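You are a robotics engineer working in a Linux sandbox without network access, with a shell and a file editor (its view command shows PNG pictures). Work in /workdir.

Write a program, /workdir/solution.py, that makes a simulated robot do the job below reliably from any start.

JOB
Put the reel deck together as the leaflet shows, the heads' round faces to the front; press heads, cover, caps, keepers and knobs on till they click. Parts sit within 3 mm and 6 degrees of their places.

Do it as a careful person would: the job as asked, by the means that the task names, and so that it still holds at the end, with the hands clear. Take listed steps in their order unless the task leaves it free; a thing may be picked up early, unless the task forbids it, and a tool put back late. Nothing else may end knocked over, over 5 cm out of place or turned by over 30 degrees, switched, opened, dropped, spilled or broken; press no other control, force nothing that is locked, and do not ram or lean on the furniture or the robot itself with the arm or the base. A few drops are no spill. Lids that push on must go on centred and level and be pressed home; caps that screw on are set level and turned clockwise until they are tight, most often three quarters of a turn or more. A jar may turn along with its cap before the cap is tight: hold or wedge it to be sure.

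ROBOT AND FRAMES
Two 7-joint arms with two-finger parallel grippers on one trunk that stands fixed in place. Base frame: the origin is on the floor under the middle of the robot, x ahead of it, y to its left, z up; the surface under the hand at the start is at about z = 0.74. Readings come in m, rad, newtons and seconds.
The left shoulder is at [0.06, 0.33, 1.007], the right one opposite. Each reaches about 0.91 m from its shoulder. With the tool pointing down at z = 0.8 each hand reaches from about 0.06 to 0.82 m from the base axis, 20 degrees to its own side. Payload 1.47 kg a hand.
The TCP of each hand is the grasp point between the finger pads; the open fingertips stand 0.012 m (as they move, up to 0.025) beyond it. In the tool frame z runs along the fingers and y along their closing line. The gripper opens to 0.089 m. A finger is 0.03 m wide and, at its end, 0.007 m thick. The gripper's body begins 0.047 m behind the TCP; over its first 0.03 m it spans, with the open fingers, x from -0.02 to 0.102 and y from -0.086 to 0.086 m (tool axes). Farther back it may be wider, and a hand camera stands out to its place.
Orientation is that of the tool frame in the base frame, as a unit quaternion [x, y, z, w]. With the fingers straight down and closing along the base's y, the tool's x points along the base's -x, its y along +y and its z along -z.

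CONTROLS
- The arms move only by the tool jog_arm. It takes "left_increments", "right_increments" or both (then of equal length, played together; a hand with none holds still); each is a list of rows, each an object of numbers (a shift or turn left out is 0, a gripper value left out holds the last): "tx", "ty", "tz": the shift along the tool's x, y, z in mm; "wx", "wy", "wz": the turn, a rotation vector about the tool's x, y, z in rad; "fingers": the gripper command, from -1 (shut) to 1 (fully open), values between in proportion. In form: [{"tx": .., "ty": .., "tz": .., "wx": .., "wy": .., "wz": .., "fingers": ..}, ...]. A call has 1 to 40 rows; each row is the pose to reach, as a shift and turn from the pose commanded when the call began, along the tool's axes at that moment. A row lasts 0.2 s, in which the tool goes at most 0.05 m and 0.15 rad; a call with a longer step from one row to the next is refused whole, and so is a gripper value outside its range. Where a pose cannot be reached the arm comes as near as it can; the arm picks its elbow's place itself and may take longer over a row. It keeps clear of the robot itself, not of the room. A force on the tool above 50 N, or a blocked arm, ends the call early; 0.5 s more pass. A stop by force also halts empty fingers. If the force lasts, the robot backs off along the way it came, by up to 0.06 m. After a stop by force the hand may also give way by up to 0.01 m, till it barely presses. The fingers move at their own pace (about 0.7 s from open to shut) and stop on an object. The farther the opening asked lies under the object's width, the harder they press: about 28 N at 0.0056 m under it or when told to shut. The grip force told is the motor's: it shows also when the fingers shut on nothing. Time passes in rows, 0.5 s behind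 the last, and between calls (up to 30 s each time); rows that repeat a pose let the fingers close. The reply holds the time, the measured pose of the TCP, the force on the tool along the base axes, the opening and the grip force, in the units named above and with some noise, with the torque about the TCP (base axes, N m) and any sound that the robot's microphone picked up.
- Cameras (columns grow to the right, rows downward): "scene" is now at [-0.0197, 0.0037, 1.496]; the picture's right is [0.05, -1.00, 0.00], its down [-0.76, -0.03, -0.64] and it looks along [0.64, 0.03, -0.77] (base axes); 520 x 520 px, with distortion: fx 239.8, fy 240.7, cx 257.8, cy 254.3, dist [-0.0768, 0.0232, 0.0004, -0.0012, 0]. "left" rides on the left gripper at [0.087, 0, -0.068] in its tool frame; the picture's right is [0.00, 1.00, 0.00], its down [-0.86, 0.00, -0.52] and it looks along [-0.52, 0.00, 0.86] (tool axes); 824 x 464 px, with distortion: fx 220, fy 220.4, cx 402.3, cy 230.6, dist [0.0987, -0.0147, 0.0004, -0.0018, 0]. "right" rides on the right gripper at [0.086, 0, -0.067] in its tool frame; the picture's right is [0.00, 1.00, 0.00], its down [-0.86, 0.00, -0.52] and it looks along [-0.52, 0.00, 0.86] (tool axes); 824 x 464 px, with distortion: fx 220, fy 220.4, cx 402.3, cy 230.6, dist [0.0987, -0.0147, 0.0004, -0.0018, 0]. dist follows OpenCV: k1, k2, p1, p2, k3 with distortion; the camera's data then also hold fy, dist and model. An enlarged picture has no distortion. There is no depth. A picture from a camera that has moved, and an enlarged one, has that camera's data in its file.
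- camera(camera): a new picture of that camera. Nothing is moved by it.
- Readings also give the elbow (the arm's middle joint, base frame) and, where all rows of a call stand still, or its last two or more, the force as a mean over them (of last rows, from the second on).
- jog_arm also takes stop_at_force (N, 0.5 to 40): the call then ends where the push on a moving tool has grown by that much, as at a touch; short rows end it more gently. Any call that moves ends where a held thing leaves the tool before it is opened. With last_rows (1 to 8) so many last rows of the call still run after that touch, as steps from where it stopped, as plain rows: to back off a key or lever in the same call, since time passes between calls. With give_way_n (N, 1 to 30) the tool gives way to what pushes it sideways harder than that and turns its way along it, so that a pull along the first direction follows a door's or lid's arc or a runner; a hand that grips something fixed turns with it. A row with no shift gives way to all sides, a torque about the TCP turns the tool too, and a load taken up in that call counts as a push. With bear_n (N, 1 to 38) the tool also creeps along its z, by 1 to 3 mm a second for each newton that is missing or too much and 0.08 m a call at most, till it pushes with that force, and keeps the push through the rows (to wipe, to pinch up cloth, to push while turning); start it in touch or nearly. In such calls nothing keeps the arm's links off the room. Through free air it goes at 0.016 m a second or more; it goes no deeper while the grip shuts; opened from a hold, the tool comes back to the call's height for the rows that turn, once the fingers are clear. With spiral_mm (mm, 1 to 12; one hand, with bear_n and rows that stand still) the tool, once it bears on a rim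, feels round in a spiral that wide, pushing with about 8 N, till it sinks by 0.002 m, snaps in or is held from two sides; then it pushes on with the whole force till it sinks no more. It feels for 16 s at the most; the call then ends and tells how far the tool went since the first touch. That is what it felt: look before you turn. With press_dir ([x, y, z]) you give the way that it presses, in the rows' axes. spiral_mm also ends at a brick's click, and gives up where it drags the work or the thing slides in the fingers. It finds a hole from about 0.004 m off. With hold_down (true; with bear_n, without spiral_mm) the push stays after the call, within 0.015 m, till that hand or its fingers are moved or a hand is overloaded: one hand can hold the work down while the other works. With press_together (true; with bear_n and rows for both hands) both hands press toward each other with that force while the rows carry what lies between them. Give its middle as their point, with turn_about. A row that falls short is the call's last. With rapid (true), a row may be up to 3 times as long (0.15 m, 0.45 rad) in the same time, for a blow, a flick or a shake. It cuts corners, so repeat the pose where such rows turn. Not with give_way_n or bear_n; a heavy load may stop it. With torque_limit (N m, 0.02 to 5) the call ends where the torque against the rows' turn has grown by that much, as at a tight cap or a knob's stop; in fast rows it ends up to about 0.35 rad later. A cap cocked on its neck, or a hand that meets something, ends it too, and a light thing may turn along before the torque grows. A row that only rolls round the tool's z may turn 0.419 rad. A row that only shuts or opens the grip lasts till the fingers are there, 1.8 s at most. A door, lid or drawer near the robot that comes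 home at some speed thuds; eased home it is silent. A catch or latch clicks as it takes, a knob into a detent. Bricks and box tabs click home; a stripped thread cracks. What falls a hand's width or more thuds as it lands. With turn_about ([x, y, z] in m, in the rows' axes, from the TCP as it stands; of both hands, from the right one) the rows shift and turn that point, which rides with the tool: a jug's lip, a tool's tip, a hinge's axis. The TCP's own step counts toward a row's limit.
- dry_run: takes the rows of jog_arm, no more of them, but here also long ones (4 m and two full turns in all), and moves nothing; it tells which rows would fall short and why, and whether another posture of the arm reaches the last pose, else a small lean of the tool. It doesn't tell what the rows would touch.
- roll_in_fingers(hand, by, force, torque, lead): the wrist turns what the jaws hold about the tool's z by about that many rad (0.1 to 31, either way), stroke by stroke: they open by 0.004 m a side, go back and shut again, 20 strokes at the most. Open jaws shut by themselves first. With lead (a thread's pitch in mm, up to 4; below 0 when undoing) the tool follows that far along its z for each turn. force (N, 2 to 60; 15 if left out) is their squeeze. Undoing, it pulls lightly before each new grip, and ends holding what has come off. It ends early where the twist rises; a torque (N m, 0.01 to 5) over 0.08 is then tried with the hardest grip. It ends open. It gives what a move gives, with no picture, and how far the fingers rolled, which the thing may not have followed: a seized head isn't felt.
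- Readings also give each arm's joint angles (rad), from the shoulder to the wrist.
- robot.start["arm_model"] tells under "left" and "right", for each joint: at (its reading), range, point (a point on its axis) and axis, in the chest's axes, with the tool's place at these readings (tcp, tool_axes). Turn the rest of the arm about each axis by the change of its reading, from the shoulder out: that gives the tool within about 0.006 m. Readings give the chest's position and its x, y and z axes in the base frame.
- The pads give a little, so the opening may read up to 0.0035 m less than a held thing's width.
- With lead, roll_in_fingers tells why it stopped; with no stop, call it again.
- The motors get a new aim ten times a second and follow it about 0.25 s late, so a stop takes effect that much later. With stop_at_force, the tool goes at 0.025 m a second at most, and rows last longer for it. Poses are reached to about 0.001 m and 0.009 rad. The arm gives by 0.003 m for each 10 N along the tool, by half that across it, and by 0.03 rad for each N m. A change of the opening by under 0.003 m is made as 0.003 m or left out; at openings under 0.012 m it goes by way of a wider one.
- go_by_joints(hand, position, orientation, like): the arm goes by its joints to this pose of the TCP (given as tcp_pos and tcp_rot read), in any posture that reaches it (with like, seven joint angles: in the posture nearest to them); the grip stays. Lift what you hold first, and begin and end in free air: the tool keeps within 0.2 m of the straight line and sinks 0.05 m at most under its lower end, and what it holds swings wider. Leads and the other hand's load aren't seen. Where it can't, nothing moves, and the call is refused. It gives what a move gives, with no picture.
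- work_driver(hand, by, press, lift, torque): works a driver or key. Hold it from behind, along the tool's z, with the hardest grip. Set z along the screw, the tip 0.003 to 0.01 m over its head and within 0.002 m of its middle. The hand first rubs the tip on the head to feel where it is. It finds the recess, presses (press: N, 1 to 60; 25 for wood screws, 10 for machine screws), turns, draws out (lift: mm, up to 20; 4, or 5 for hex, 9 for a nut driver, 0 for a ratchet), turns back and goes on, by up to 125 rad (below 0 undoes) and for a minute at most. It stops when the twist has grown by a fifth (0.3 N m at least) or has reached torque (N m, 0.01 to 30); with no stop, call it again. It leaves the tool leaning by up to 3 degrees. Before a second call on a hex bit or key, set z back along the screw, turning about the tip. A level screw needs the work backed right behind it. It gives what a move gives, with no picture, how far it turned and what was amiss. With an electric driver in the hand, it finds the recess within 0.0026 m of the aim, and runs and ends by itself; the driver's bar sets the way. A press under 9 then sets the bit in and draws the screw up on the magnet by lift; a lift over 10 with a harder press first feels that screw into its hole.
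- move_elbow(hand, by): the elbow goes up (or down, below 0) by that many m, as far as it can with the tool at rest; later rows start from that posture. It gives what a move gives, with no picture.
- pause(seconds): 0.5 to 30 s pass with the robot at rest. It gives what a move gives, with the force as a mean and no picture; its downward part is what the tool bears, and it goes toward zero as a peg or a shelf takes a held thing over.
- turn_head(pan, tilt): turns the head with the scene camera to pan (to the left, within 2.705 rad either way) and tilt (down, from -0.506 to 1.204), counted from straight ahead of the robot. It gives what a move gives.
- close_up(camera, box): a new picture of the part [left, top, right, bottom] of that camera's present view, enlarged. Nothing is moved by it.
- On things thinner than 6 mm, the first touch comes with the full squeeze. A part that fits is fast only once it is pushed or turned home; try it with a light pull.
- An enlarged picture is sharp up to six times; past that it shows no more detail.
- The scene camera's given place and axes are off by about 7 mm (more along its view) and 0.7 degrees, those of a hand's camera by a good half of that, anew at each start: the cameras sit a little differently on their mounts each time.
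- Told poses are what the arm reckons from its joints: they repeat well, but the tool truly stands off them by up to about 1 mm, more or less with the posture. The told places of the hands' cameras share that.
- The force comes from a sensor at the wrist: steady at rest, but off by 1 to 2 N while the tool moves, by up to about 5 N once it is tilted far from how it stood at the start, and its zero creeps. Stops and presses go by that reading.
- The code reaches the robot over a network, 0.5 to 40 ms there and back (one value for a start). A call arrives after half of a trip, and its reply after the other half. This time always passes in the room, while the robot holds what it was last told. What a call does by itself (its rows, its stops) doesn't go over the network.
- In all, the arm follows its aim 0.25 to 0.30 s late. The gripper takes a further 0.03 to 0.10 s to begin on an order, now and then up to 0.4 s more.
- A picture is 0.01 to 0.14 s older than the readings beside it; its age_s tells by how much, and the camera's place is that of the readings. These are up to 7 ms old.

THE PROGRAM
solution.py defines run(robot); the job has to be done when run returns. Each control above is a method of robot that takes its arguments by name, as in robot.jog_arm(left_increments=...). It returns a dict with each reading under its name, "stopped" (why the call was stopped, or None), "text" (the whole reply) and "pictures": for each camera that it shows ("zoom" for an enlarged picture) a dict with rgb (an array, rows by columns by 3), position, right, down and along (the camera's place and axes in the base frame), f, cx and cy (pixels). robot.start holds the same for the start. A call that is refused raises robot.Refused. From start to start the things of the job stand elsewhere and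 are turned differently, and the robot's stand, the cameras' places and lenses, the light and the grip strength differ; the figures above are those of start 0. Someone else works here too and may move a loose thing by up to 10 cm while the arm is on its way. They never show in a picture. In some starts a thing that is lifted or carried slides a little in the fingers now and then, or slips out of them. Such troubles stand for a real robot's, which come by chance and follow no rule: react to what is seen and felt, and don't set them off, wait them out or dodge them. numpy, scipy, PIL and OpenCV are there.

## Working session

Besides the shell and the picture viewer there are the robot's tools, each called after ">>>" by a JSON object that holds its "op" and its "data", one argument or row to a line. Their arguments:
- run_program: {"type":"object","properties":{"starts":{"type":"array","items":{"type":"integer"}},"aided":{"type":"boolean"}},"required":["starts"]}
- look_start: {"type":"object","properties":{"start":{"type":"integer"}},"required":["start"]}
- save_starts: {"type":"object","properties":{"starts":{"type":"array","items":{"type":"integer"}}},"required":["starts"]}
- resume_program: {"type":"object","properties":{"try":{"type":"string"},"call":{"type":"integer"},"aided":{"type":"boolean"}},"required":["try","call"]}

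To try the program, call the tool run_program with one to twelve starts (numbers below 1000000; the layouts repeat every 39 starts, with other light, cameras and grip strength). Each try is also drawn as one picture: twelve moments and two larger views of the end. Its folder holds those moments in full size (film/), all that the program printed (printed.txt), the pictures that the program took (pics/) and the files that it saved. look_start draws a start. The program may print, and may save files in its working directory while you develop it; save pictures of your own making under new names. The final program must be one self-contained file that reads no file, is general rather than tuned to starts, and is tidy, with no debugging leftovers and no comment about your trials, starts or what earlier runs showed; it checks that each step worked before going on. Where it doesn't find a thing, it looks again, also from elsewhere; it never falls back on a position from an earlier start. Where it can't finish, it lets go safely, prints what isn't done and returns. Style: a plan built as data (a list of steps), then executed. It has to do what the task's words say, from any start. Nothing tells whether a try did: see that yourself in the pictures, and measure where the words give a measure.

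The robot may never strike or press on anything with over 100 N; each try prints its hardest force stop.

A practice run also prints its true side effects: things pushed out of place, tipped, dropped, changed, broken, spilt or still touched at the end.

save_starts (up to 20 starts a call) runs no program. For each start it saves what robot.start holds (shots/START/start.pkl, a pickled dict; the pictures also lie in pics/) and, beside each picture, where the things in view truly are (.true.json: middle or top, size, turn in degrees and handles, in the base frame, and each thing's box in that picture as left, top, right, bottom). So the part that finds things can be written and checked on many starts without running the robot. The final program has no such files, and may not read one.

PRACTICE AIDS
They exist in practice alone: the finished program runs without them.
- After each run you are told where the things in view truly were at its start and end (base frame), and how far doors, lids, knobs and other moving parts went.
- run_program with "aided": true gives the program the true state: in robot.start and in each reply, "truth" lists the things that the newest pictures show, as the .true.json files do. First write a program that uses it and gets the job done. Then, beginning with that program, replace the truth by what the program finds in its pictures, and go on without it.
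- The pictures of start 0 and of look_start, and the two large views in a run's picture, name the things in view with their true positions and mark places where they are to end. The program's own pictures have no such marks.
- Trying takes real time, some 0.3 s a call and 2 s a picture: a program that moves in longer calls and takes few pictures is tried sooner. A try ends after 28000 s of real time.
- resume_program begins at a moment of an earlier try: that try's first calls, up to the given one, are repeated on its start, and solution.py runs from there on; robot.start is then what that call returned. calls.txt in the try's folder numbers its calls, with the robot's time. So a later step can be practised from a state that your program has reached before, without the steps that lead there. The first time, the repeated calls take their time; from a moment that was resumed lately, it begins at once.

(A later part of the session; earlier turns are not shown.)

```bash
cd /workdir && for r in 4 9 2; do grep "^cal\|^deck\|^scene" runs/017_start$r/log.txt | cut -c1-170 | head -5;  awk '/^=====/{p=$2" "$3} /^plan/{y=$2" "$10" "$11} /^load/{l=$2" "$NF" "$(NF-1)" "$(NF-2)" "$(NF-3)} /^seat/{s=$2 $3 $4} /^foot/{f=$2 $3 $4; printf "\n%s | %s | %s | seat %s foot %s", p,y,l,s,f} /^spiralled/{printf " sp %s", $2 $3 $4}' runs/017_start$r/log.txt | cut -c1-190; echo; done
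```

```text
cal left [2.11, 0.95, -4.1, 0.07, -0.1, -0.31, -1.37, -0.47, -0.0, 0.0, 0.0, -0.9] [0.55, 0.5, 0.6, 0.56, 0.53] 0.31
deck [615.69, 107.48, 795.0, 0.0, 0.0, -5.52]
cal right [-0.63, -0.36, 7.37, -0.14, 0.03, 0.07, 0.92, -0.37, 0.0, 0.0, 0.0, -0.11] [0.64, 0.56, 0.6, 0.58, 0.6] 0.18
deck [616.6, 107.91, 795.0, 0.0, 0.0, -5.63]
scene [-4.64, -1.11, 7.5, 0.23, -0.18, 0.0] 0.13

erase head | right hold [0.0, | 0.75[-0.6, t1 -0.4] -0.4, TRUE[-0.7, | seat [0.08,0.33,0.0] foot [0.47,-0.31,9.39] sp [-1.83,-0.51,0.99]
record head | right hold [0.0, | 0.69[-0.3, 0.4]-24 -0.0, 0.16[-8.5, 4.7]5 | seat [0.08,0.36,0.0] foot [0.36,-0.19,8.34] sp [-2.14,0.41,0.04]
play head | right hold [0.0, | 0.84[-0.3, 3.4]-5 0.0, 0.33[-4.5, 0.3]5 | seat [-0.35,0.08,0.0] foot [0.46,-0.17,8.34] sp [-2.04,0.13,0.04]
head cover | right hold [-0.0, | 0.85[-0.1, 1.9]4 -0.0, 0.61[-0.5, 1.2]-5 | seat [-0.01,0.2,0.0] foot [0.3,-0.04,11.41] sp [-1.8,-0.64,-0.29]
pinch roller | left hold [8.0, | 0.77[-1.6, t0 0.5] -0.7, TRUE[-0.3, | seat [-0.68,0.57,0.0] foot [0.37,0.28,-0.41]
guide roller | left hold [0.0, | 0.69[-0.4, t0 0.4] -0.1, TRUE[0.3, | seat [1.34,-0.63,0.0] foot [0.53,0.2,22.32] sp [-3.27,-0.1,-0.58]
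guide roller | left hold [0.0, | 0.63[-0.5, t0 0.3] -0.5, TRUE[0.2, | seat [-0.45,-0.18,0.0] foot [0.72,-0.06,22.52] sp [-1.98,-0.26,-0.38]
roller cap | left hold [0.0, | 0.66[-0.7, t0 0.7] -0.1, TRUE[-0.2, | seat [-0.01,0.53,0.0] foot [0.62,-0.04,8.01] sp [-1.58,-2.24,-0.39]
roller cap | left hold [0.0, | 0.50[-0.8, t1 1.0] -1.0, TRUE[-0.6, | seat [0.95,-0.68,0.0] foot [-0.59,0.12,1.11]
roller cap | left hold [0.0, | 0.49[-0.3, t0 1.0] 0.1, TRUE[0.5, | seat [-1.27,0.26,0.0] foot [0.08,-0.42,0.8]
reel platter | left hold [3.74, | 0.74[-1.0, t0 0.2] -0.3, TRUE[0.2, | seat [0.33,0.59,0.0] foot [0.09,0.0,48.18] sp [-1.01,-2.8,0.28]
reel platter | right hold [4.0, | 0.78[0.5, t0 0.5] -1.3, TRUE[-0.8, | seat [-0.36,-0.49,0.0] foot [-0.29,0.19,48.23] sp [-2.19,-0.91,-0.07]
full reel | left hold [0.0, | 0.57[0.0, t0 0.5] -0.2, TRUE[-0.1, | seat [0.75,-1.01,0.0] foot [-0.41,-0.33,35.06] sp [-1.21,-0.53,0.16]
empty reel | right hold [0.0, | 0.81[-0.8, t0 -0.2] -1.4, TRUE[-1.2, | seat [-0.2,-0.05,0.0] foot [0.1,-0.72,3.25]
reel keeper | left hold [0.0, | 0.58[-0.3, t0 0.4] -0.3, TRUE[-0.9, | seat [0.23,-0.54,0.0] foot [-0.25,-0.45,1.0]
reel keeper | right hold [0.0, | 0.49[-1.1, t0 0.9] -0.6, TRUE[0.2, | seat [-0.24,-0.21,0.0] foot [-0.26,0.07,10.51] sp [-1.66,-0.53,-0.59]
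black knob | left hold [0.0, | 0.76[-1.6, t0 0.7] -0.6, TRUE[-0.2, | seat [0.84,-0.25,0.0] foot [0.04,-0.44,11.63] sp [-1.56,0.56,-0.67]
black knob | left hold [0.0, | 0.73[-1.6, t0 0.7] -0.1, TRUE[0.1, | seat [-0.14,0.49,0.0] foot [-0.17,-0.6,11.31] sp [-0.87,-1.8,-0.29]

cal left [-0.92, -0.33, -6.05, 0.08, 0.29, -0.11, -0.93, -1.76, -0.0, -0.0, 0.0, -0.21] [0.55, 0.49, 0.59, 0.53, 0.55] 0.25
deck [597.49, 4.61, 795.0, -0.0, 0.0, -1.31]
cal right [0.66, 4.69, -1.21, -0.16, 0.08, 0.04, -0.99, -0.05, -0.0, -0.0, 0.0, 0.03] [0.53, 0.48, 0.56, 0.52, 0.5] 0.18
deck [598.09, 4.97, 795.0, -0.0, 0.0, -1.28]
scene [-0.64, -4.16, 6.59, 0.19, 0.35, -0.03] 0.50

erase head | right hold [0.0, | 0.73[-1.8, t0 0.8] -0.3, TRUE[-1.2, | seat [0.02,-0.11,0.0] foot [-0.99,0.41,6.61] sp [-1.29,1.21,-0.59]
record head | right hold [0.0, | 0.60[-1.5, 4.8]-5 0.3, 0.44[-8.2, 3.9]-11 | seat [0.12,-0.05,0.0] foot [-0.81,0.74,7.49] sp [-1.31,0.64,0.59]
play head | right hold [-0.0, | 0.66[-1.2, 4.8]-5 -0.1, 0.33[-7.2, 6.2]4 | seat [0.07,-0.13,0.0] foot [-1.07,0.13,7.27] sp [-1.77,-0.87,-0.33]
head cover | right hold [-0.0, | 0.77[0.2, -4.1]-5 0.1, 0.50[0.0, 5.0]5 | seat [-0.37,0.02,0.0] foot [-0.27,-0.04,-0.28]
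pinch roller | left hold [8.0, | 0.74[-0.4, t0 -0.3] 0.2, TRUE[0.3, | seat [-0.15,-0.28,0.0] foot [0.31,0.14,21.38] sp [-1.09,0.34,-0.32]
guide roller | left hold [0.0, | 0.73[-0.1, t0 0.7] -0.0, TRUE[-0.9, | seat [-1.17,-0.09,0.0] foot [0.35,0.07,-0.59]
guide roller | left hold [0.0, | 0.65[1.0, t0 0.2] 0.2, TRUE[-0.3, | seat [0.15,-0.07,0.0] foot [-0.44,-0.41,-0.22]
roller cap | left hold [0.0, | 0.69[-0.9, t0 1.1] 0.2, TRUE[-0.4, | seat [-0.06,-0.25,0.0] foot [0.04,0.52,0.81]
roller cap | left hold [0.0, | 0.62[-0.6, t0 0.8] -0.0, TRUE[-0.1, | seat [-1.12,-0.12,0.0] foot [0.26,0.36,0.91]
roller cap | left hold [-11.0, | 0.55[-0.3, t1 0.7] -0.1, TRUE[-0.6, | seat [0.19,-0.05,0.0] foot [0.38,0.23,0.79]
reel platter | left hold [0.0, | 0.74[0.2, t0 1.0] 0.2, TRUE[-0.3, | seat [-0.68,0.15,0.0] foot [0.16,-0.08,-0.36]
reel platter | right hold [0.0, | 0.74[0.1, t0 0.4] 0.1, TRUE[-1.5, | seat [0.43,0.04,0.0] foot [1.0,-0.51,48.38] sp [-1.6,-0.21,0.48]
full reel | left hold [0.0, | 0.74[0.9, t0 0.7] 0.8, TRUE[-0.5, | seat [-0.79,-0.2,0.0] foot [0.28,0.18,33.34] sp [-0.92,0.68,0.24]
empty reel | right hold [-0.04, | 0.80[-1.7, t0 0.6] 0.4, TRUE[-1.1, | seat [-0.14,0.3,0.0] foot [-0.07,-0.59,33.77] sp [-1.37,-1.39,-0.53]
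reel keeper | left hold [0.0, | 0.62[-0.2, t0 0.6] 0.4, TRUE[-0.8, | seat [-0.39,0.39,0.0] foot [0.32,0.07,1.12]
reel keeper | right hold [0.0, | 0.76[-0.7, t1 0.7] 0.6, TRUE[-0.2, | seat [0.23,0.0,0.0] foot [0.36,0.28,11.61] sp [-2.24,-0.32,-0.49]
black knob | left hold [0.0, | 0.73[-1.1, t0 0.6] -0.4, TRUE[-1.1, | seat [-0.94,-0.05,0.0] foot [0.09,0.06,1.03]
black knob | left hold [0.0, | 0.72[-0.8, t0 0.2] 0.3, TRUE[-0.7, | seat [0.57,0.1,0.0] foot [0.33,0.17,11.73] sp [-0.97,-1.13,-0.77]

cal left [-0.79, -1.34, -4.07, -0.23, -0.22, 0.1, -0.84, -0.36, 0.0, -0.0, 0.0, -0.21] [0.61, 0.52, 0.62, 0.58, 0.62] 0.26
deck [708.4, -49.02, 795.0, -0.0, 0.0, 0.22]
cal right [1.91, 1.35, -5.41, -0.05, -0.15, -0.24, -0.82, 0.25, -0.0, -0.0, 0.0, -0.3] [0.53, 0.46, 0.56, 0.52, 0.53] 0.19
deck [708.78, -49.17, 795.0, -0.0, 0.0, -0.08]
scene [-7.69, 5.13, 0.48, 0.21, 0.59, 0.19] 0.51

erase head | right hold [0.0, | 0.72[0.0, t0 -0.7] -0.8, TRUE[0.3, | seat [0.0,-0.14,0.0] foot [-0.19,0.09,7.41] sp [-0.29,-1.51,0.31]
record head | right hold [-0.0, | 0.49[0.1, 6.8]0 -0.1, 0.29[-5.2, 5.8]-5 | seat [0.3,0.07,0.0] foot [0.29,1.17,14.27] sp [1.99,4.07,14.07]
record head | right hold [-0.0, | 0.53[0.0, 1.2]0 -0.0, 0.39[-1.0, 8.2]6 | seat [0.33,-0.16,0.0] foot [-0.06,2.01,13.68] sp [-1.26,1.21,13.78]
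record head | right hold [-0.0, | 0.53[0.0, 6.9]-5 -0.1, 0.26[-7.2, 7.0]5 | seat [0.03,-0.22,0.0] foot [0.32,2.21,13.87] sp [0.52,3.41,13.67]
```

```bash
cd /workdir && cat pp.py seg.py; python seg.py runs/017_start2 2 45 | cut -c1-260
```

```text
# pp.py run step keys [scale] : pictures preceding log lines with these keys
import sys,re,glob,cv2,numpy as np
run,step,keys=sys.argv[1],[int(x) for x in sys.argv[2].split(',')],tuple(sys.argv[3].split(',')); sc=float(sys.argv[4]) if len(sys.argv)>4 else .45
pick=[int(x) for x in sys.argv[5].split(',')] if len(sys.argv)>5 else None
L=open(f'runs/{run}/log.txt').read().split('\n'); fs=sorted(glob.glob(f'runs/{run}/pics/*_zoom.png'),key=lambda f:int(f.split('/')[-1].split('_')[0]))
k=-1;st=0;ims=[];n=-1
for l in L:
    if re.match(r'   #\d+ pic',l): k+=1
    if l.startswith('====='): st+=1
    if st in step and l.startswith(keys):
        n+=1
        if pick and n not in pick: continue
        im=cv2.resize(np.clip(cv2.imread(fs[k])[::-1,::-1]*1.25,0,255).astype(np.uint8),None,fx=sc,fy=sc,interpolation=cv2.INTER_AREA); cv2.putText(im,'%d '%n+l[:30],(3,14),0,.45,(0,255,0),1); ims.append(im); print(n,fs[k].split('/')[-1],end='; ')
cols=max(1,int(1500//ims[0].shape[1])); ims=ims[:cols*4]
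h=max(i.shape[0] for i in ims); w=max(i.shape[1] for i in ims); M=np.zeros((h*((len(ims)+cols-1)//cols),w*min(cols,len(ims)),3),np.uint8)
for k,i in enumerate(ims): M[k//cols*h:k//cols*h+i.shape[0],k%cols*w:k%cols*w+i.shape[1]]=i
cv2.imwrite('v/a.png',M)
import sys,re
# seg.py run step [maxlines]
L=open(f'runs/{sys.argv[1]}/log.txt').read().split('=====')[int(sys.argv[2])].split('\n'); n=int(sys.argv[3]) if len(sys.argv)>3 else 60; k=int(sys.argv[4]) if len(sys.argv)>4 else 0
out=[]
for l in L:
    if l.startswith('      ') or 'pic scene' in l: continue
    l=re.sub(r' q \[.*?\]','',l); l=l.replace(', ',',').replace('   #','#').replace('the commanded pose is now the measured one','')
    out.append(l[:230])
print('\n'.join(out[k:k+n]))Traceback (most recent call last):
  File "/workdir/seg.py", line 3, in <module>
    L=open(f'runs/{sys.argv[1]}/log.txt').read().split('=====')[int(sys.argv[2])].split('\n'); n=int(sys.argv[3]) if len(sys.argv)>3 else 60; k=int(sys.argv[4]) if len(sys.argv)>4 else 0
      ~~~~^^^^^^^^^^^^^^^^^^^^^^^^^^^^^^^
FileNotFoundError: [Errno 2] No such file or directory: 'runs/runs/017_start2/log.txt'
```

```bash
cd /workdir && python seg.py 017_start2 2 42 | cut -c1-260; python pp.py 017_start2 2 guesses,hover,load .6 0,1,2,3,4,5
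```

```text
 record head (-57,0,0.7) cpu 208
#134 281.6 jog r  [652.3,-18.5,884.0] F [0.1,-0.1,-0.1] w26.0 
#135 283.4 go_ r  [619.3,-230.2,884.5] F [-0.2,-0.1,0.1] w26.0 
#136 284.3 jog r  [618.8,-229.9,853.7] F [0.0,-0.2,-0.1] w26.0 
#137 285.1 jog r  [619.1,-229.8,854.2] F [0.1,-0.1,0.1] w26.0 
#138 pic right
guesses 0.85/0 0.85/1 0.76/1 0.66/0 0.62/0 0.61/0
study 0.85 0.76 [615.98,-282.96,764.73] [-1.34,1.14,1.74] [0.0,0.85,0.0] 
plan right (615,-282,786 y91 t0) -> (651,-49,831 y89 t0) hold [-0.0,0.0,35.49] lift 0.00 True
#139 288.3 jog r  [619.1,-229.9,854.2] F [0.1,-0.1,0.1] w26.0 
#140 293.0 go_ r  [616.3,-283.3,837.0] F [0.0,-0.3,-0.3] w26.0 
#141 293.9 jog r  [615.9,-283.2,822.1] F [-0.2,0.0,0.0] w26.0 
#142 294.7 jog r  [615.8,-283.2,822.1] F [0.1,-0.2,-0.2] w26.0 
#143 pic right
hover 0.75 1.03 [0.24,0.06,0.23] [0.0,-0.0,-0.5]
#144 295.8 jog r  [615.7,-283.0,806.6] F [0.1,-0.3,-0.3] w26.0 
#145 298.0 jog r stop_a=5 [616.0,-282.8,786.2] F [-0.1,-0.4,0.0] w26.0 
at grasp [-0.22,0.1,-0.25]
#146 298.9 jog r  [616.0,-282.8,786.3] F [0.1,-0.4,0.2] w17.9 
#147 299.9 jog r  [616.0,-282.8,807.1] F [0.1,0.1,-0.8] w17.9 
carry 14 [814.0,814.0,814.0,842.0,857.0,858.0,874.0,877.0,877.0,877.0,876.0,872.0,862.0,861.0] 0.01
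#148 303.6 jog r  [651.5,-48.8,851.8] F [0.4,-0.1,-0.1] w17.9 
#149 304.4 jog r  [651.7,-48.8,851.6] F [0.6,-0.4,0.2] w17.9 
#150 pic right
load 0.23[-0.5,0.4,-0.0]0 0.10[-0.4,0.1,-0.2]0 0.19[-0.5,0.1,5.5]-24 0.32[4.0,0.2,2.1]-17 0.34[6.9,0.1,0.5]-11 SLID 
seat [0.29,-0.09,0.0] [0.29,-0.04,0.06,0.03,-0.02,-0.03] 0.70
carry 4 [865.0,865.0,863.0,851.0] 0.05
#151 306.3 jog r  [651.9,-59.9,850.5] F [-0.1,-0.3,0.8] w17.9 
#152 307.1 jog r  [651.9,-59.9,850.4] F [0.0,-0.2,1.3] w17.9 
#153 pic right
load 0.49[0.1,0.0,0.0]0 0.37[0.0,0.1,0.2]0 0.34[-1.8,0.2,4.9]6 0.26[-6.2,-0.0,5.8]-5 0.29[-5.2,-0.1,6.8]0  
seat [0.3,0.07,0.0] [0.31,0.21,0.31,0.02,0.02,-0.02] 0.80
#154 308.3 jog r  [651.8,-59.6,848.2] F [-2.9,-1.4,7.6] w17.9 
#155 309.2 jog r  [652.1,-59.3,846.2] F [-4.7,-1.6,12.9] w17.9 
#156 310.2 jog r  [652.2,-59.2,844.0] F [-3.3,0.2,13.0] w17.9 
#157 311.4 jog r stop_a=4 [652.1,-59.0,844.0] F [0.7,1.8,0.3] w17.9 stopped in row 3 (right hand): the force on the tool changed by as much as was asked; the commanded pose now lies on the row's lin
foot [0.29,1.17,14.27]
#158 319.2 jog r bear_n=18 spiral=2.5 [653.8,-56.1,843.8] F [0.5,0.7,0.3] w17.9 the right tool went since the first touch: [0.0017,0.0028,-0.0004] | heard: snap | stopped in row 5 (right hand): it sank and bears again,or is held f
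spiralled [1.99,4.07,14.07]
#159 319.9 jog r  [653.4,-56.2,844.2] F [3.4,2.3,-7.4] w17.9 
carry 3 [850.0,850.0,850.0] 0.06
#160 321.3 jog r  [651.6,-60.5,855.0] F [0.1,0.0,-0.5] w17.9 heard: pop
0 161_zoom.png; 1 167_zoom.png; 2 174_zoom.png; 3 177_zoom.png; 4 187_zoom.png; 5 190_zoom.png; 
```

View /workdir/v/a.png

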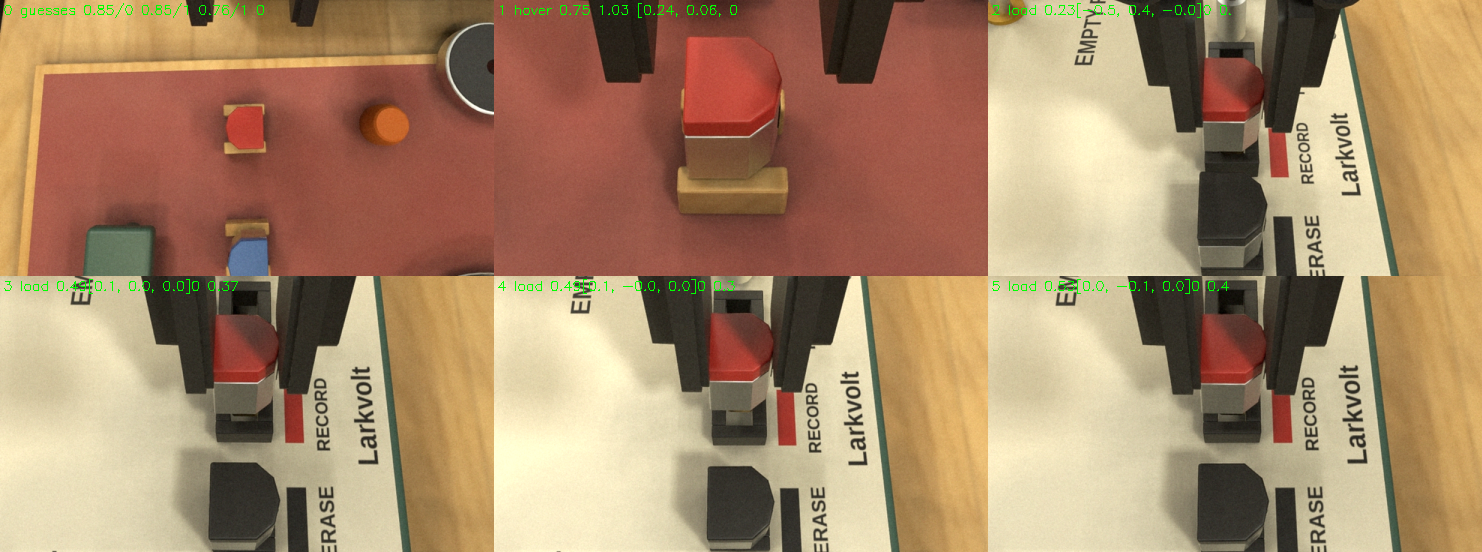

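```bash
cd /workdir && grep -h "SLID" runs/01[3-7]_start*/log.txt | cut -c1-220; python seg.py 017_start23 1 60 | grep -v "^#.*jog r  " | cut -c1-220 | head -32; python pp.py 017_start23 1 guesses,hover,study .6 0,1,2,3,4,5
```

```text
load 0.44[0.2, 0.0, -0.0]0 0.32[0.2, 0.0, 0.1]0 0.52[-3.6, 0.2, 5.3]25 0.42[-5.9, 0.2, 5.0]17 0.37[3.7, -0.4, -6.0]12 SLID TRUE[-5.5, -3.8, 2.1] t34
load 0.42[-0.1, -0.0, -0.0]0 0.35[0.3, -0.0, 0.3]0 0.63[-2.9, 0.1, -0.0]0 0.52[-4.5, 0.0, 3.4]5 0.49[-6.3, 0.0, 1.8]-5 SLID TRUE[-1.7, -0.1, 0.3] t0
load 0.23[-0.5, 0.4, -0.0]0 0.10[-0.4, 0.1, -0.2]0 0.19[-0.5, 0.1, 5.5]-24 0.32[4.0, 0.2, 2.1]-17 0.34[6.9, 0.1, 0.5]-11 SLID 
load 0.70[-0.2, -0.3, 0.0]0 0.57[-0.2, -0.2, 0.3]0 0.73[-0.7, 0.7, 5.6]1 0.69[-1.8, 0.3, 7.2]3 0.58[-1.5, -0.2, 2.1]-5 SLID 
load 0.57[0.0, -0.3, 0.0]0 0.65[-1.0, 0.9, 2.5]0 0.65[-1.1, 0.9, 2.6]0 0.61[-1.2, 0.8, 2.8]-2 0.36[2.2, 0.0, 0.4]-24 SLID TRUE[-0.1, -0.2, 0.5] t0
 erase head (-57,36,0.7) cpu 97
#46 82.0 go_ r  [610.5,-521.1,846.5] F [0.2,-0.4,0.3] w25.6 
#48 pic right
guesses 0.88/86 0.86/86 0.86/85 0.86/86 0.86/89 0.78/85
#49 87.9 go_ r  [566.8,-467.7,854.3] F [0.0,-0.1,0.2] w25.6 
#51 pic right
study 0.81 87.96 [578.87,-471.03,758.43] [0.36,-0.52,-0.01] [0.81,0.66,0.66] TRUE[1.1,1.0,-0.4] t90
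plan right (593,-481,782 y-35 t-29) -> (455,-111,771 y0 t59) hold [24.24,-0.0,31.99] lift 0.00 False
#54 pic right
hover 0.78 89.25 [-0.22,-0.02,0.34] [0.0,-0.0,-0.53]
#56 108.0 jog r stop_a=5 [593.3,-481.5,782.2] F [-0.1,-0.1,0.2] w25.6 
at grasp [0.09,0.13,-0.04]
carry 26 [813.0,814.0,815.0,818.0,825.0,825.0,825.0,824.0,822.0,820.0,820.0,820.0,820.0,820.0,820.0,820.0,820.0,820.0,820.0,820.0,820.0,819.0,818.0,817.0,815.0,813.0] 0.82
#61 120.0 jog r stop_a=4 [455.8,-110.7,771.5] F [0.6,-0.7,1.4] w20.0 stopped in row 12 (right hand): the force on the tool changed by as much as was asked; the commanded pose now lies on the row's li
set down [-0.0,0.42,-0.49]
#65 125.9 go_ r  [420.4,-113.7,841.2] F [0.2,0.0,0.1] w26.4 
#67 pic right
guesses 0.79/86 0.78/86 0.78/90 0.74/91 0.73/90 0.73/89
#68 130.9 go_ r  [479.2,-114.9,847.7] F [0.0,0.0,0.3] w26.4 
#70 pic right
study 0.76 90.43 [480.69,-102.87,749.67] [0.71,7.78,-3.82] [0.76,0.6,0.6] TRUE[0.3,0.9,0.3] t90
SETBACK there is no way to take the erase head to its place
#71 162.2 go_ r  [300.3,-550.6,1050.1] F [0.1,-0.1,0.3] w26.4 
survey [652.27,-98.42,795.0,0.0,-0.0,-169.4] 
#83 197.0 go_ r  [421.3,-105.9,838.3] F [0.1,-0.4,0.2] w26.4 
#85 pic right
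guesses 0.78/86 0.78/91 0.78/91 0.76/86 0.76/90 0.68/91
#86 201.9 go_ r  [480.1,-115.3,847.5] F [-0.1,-0.2,0.1] w26.4 
#88 pic right
study 0.75 89.01 [480.73,-102.5,750.09] [0.4,-0.06,0.02] [0.75,0.58,0.58] TRUE[0.3,0.5,-0.1] t90
SETBACK there is no way to take the erase head to its place
#89 234.8 go_ r  [300.5,-549.5,1049.8] F [-0.1,-0.2,0.2] w26.4 
0 056_zoom.png; 1 060_zoom.png; 2 064_zoom.png; 3 080_zoom.png; 4 084_zoom.png; 5 101_zoom.png; 
```

View /workdir/v/a.png

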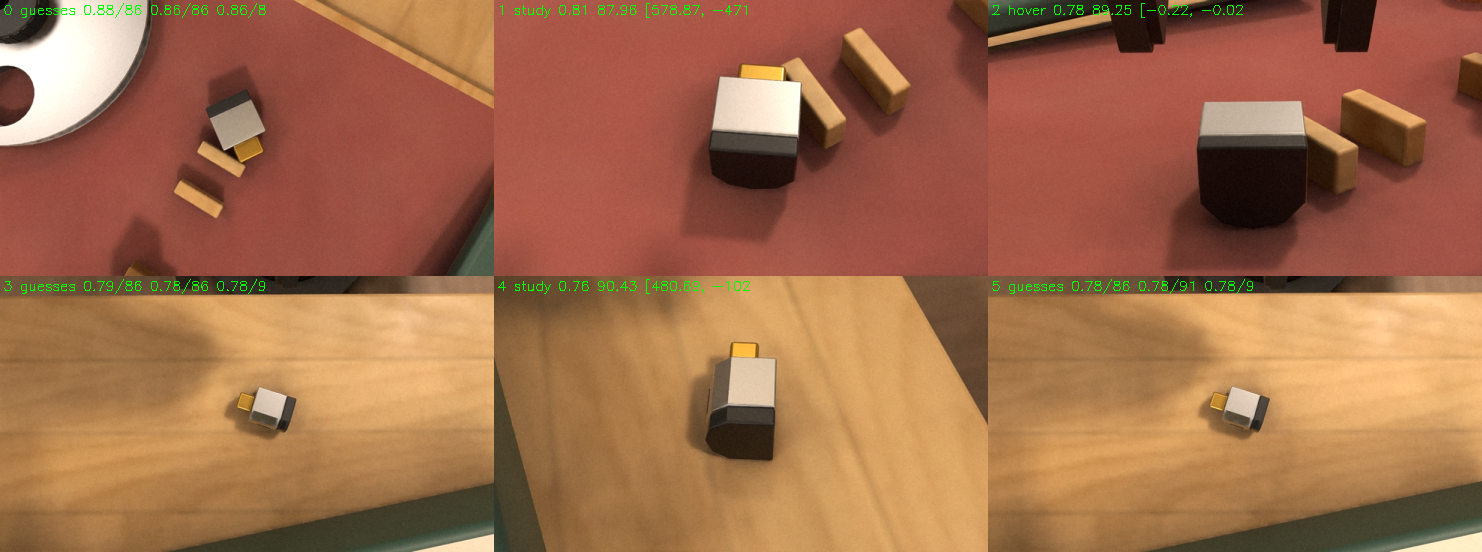

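```bash
cd /workdir; ls; wc -l src/*
```

```text
__pycache__
ba.py
build.sh
cal0.pkl
cal1.pkl
cal10.pkl
cal2.pkl
cal3.pkl
dev
dig.py
ed.py
log.txt
m1.py
m2.py
m3.py
m4.py
m5.py
mont.py
off.py
pics
pp.py
rr.py
runs
seg.py
shots
solution.py
src
st.py
start0
t1.py
t10.py
t11.py
t12.py
t13.py
t14.py
t15.py
t16.py
t17.py
t18.py
t19.py
t2.py
t20.py
t3.py
t4.py
t5.py
t6.py
t7.py
t8.py
t9.py
v
   89 src/00_head.py
  105 src/10_shapes.py
  194 src/20_fit.py
   90 src/30_parts.py
  259 src/40_arm.py
  359 src/50_bench.py
  176 src/60_plan.py
  470 src/70_work.py
 1742 total
```

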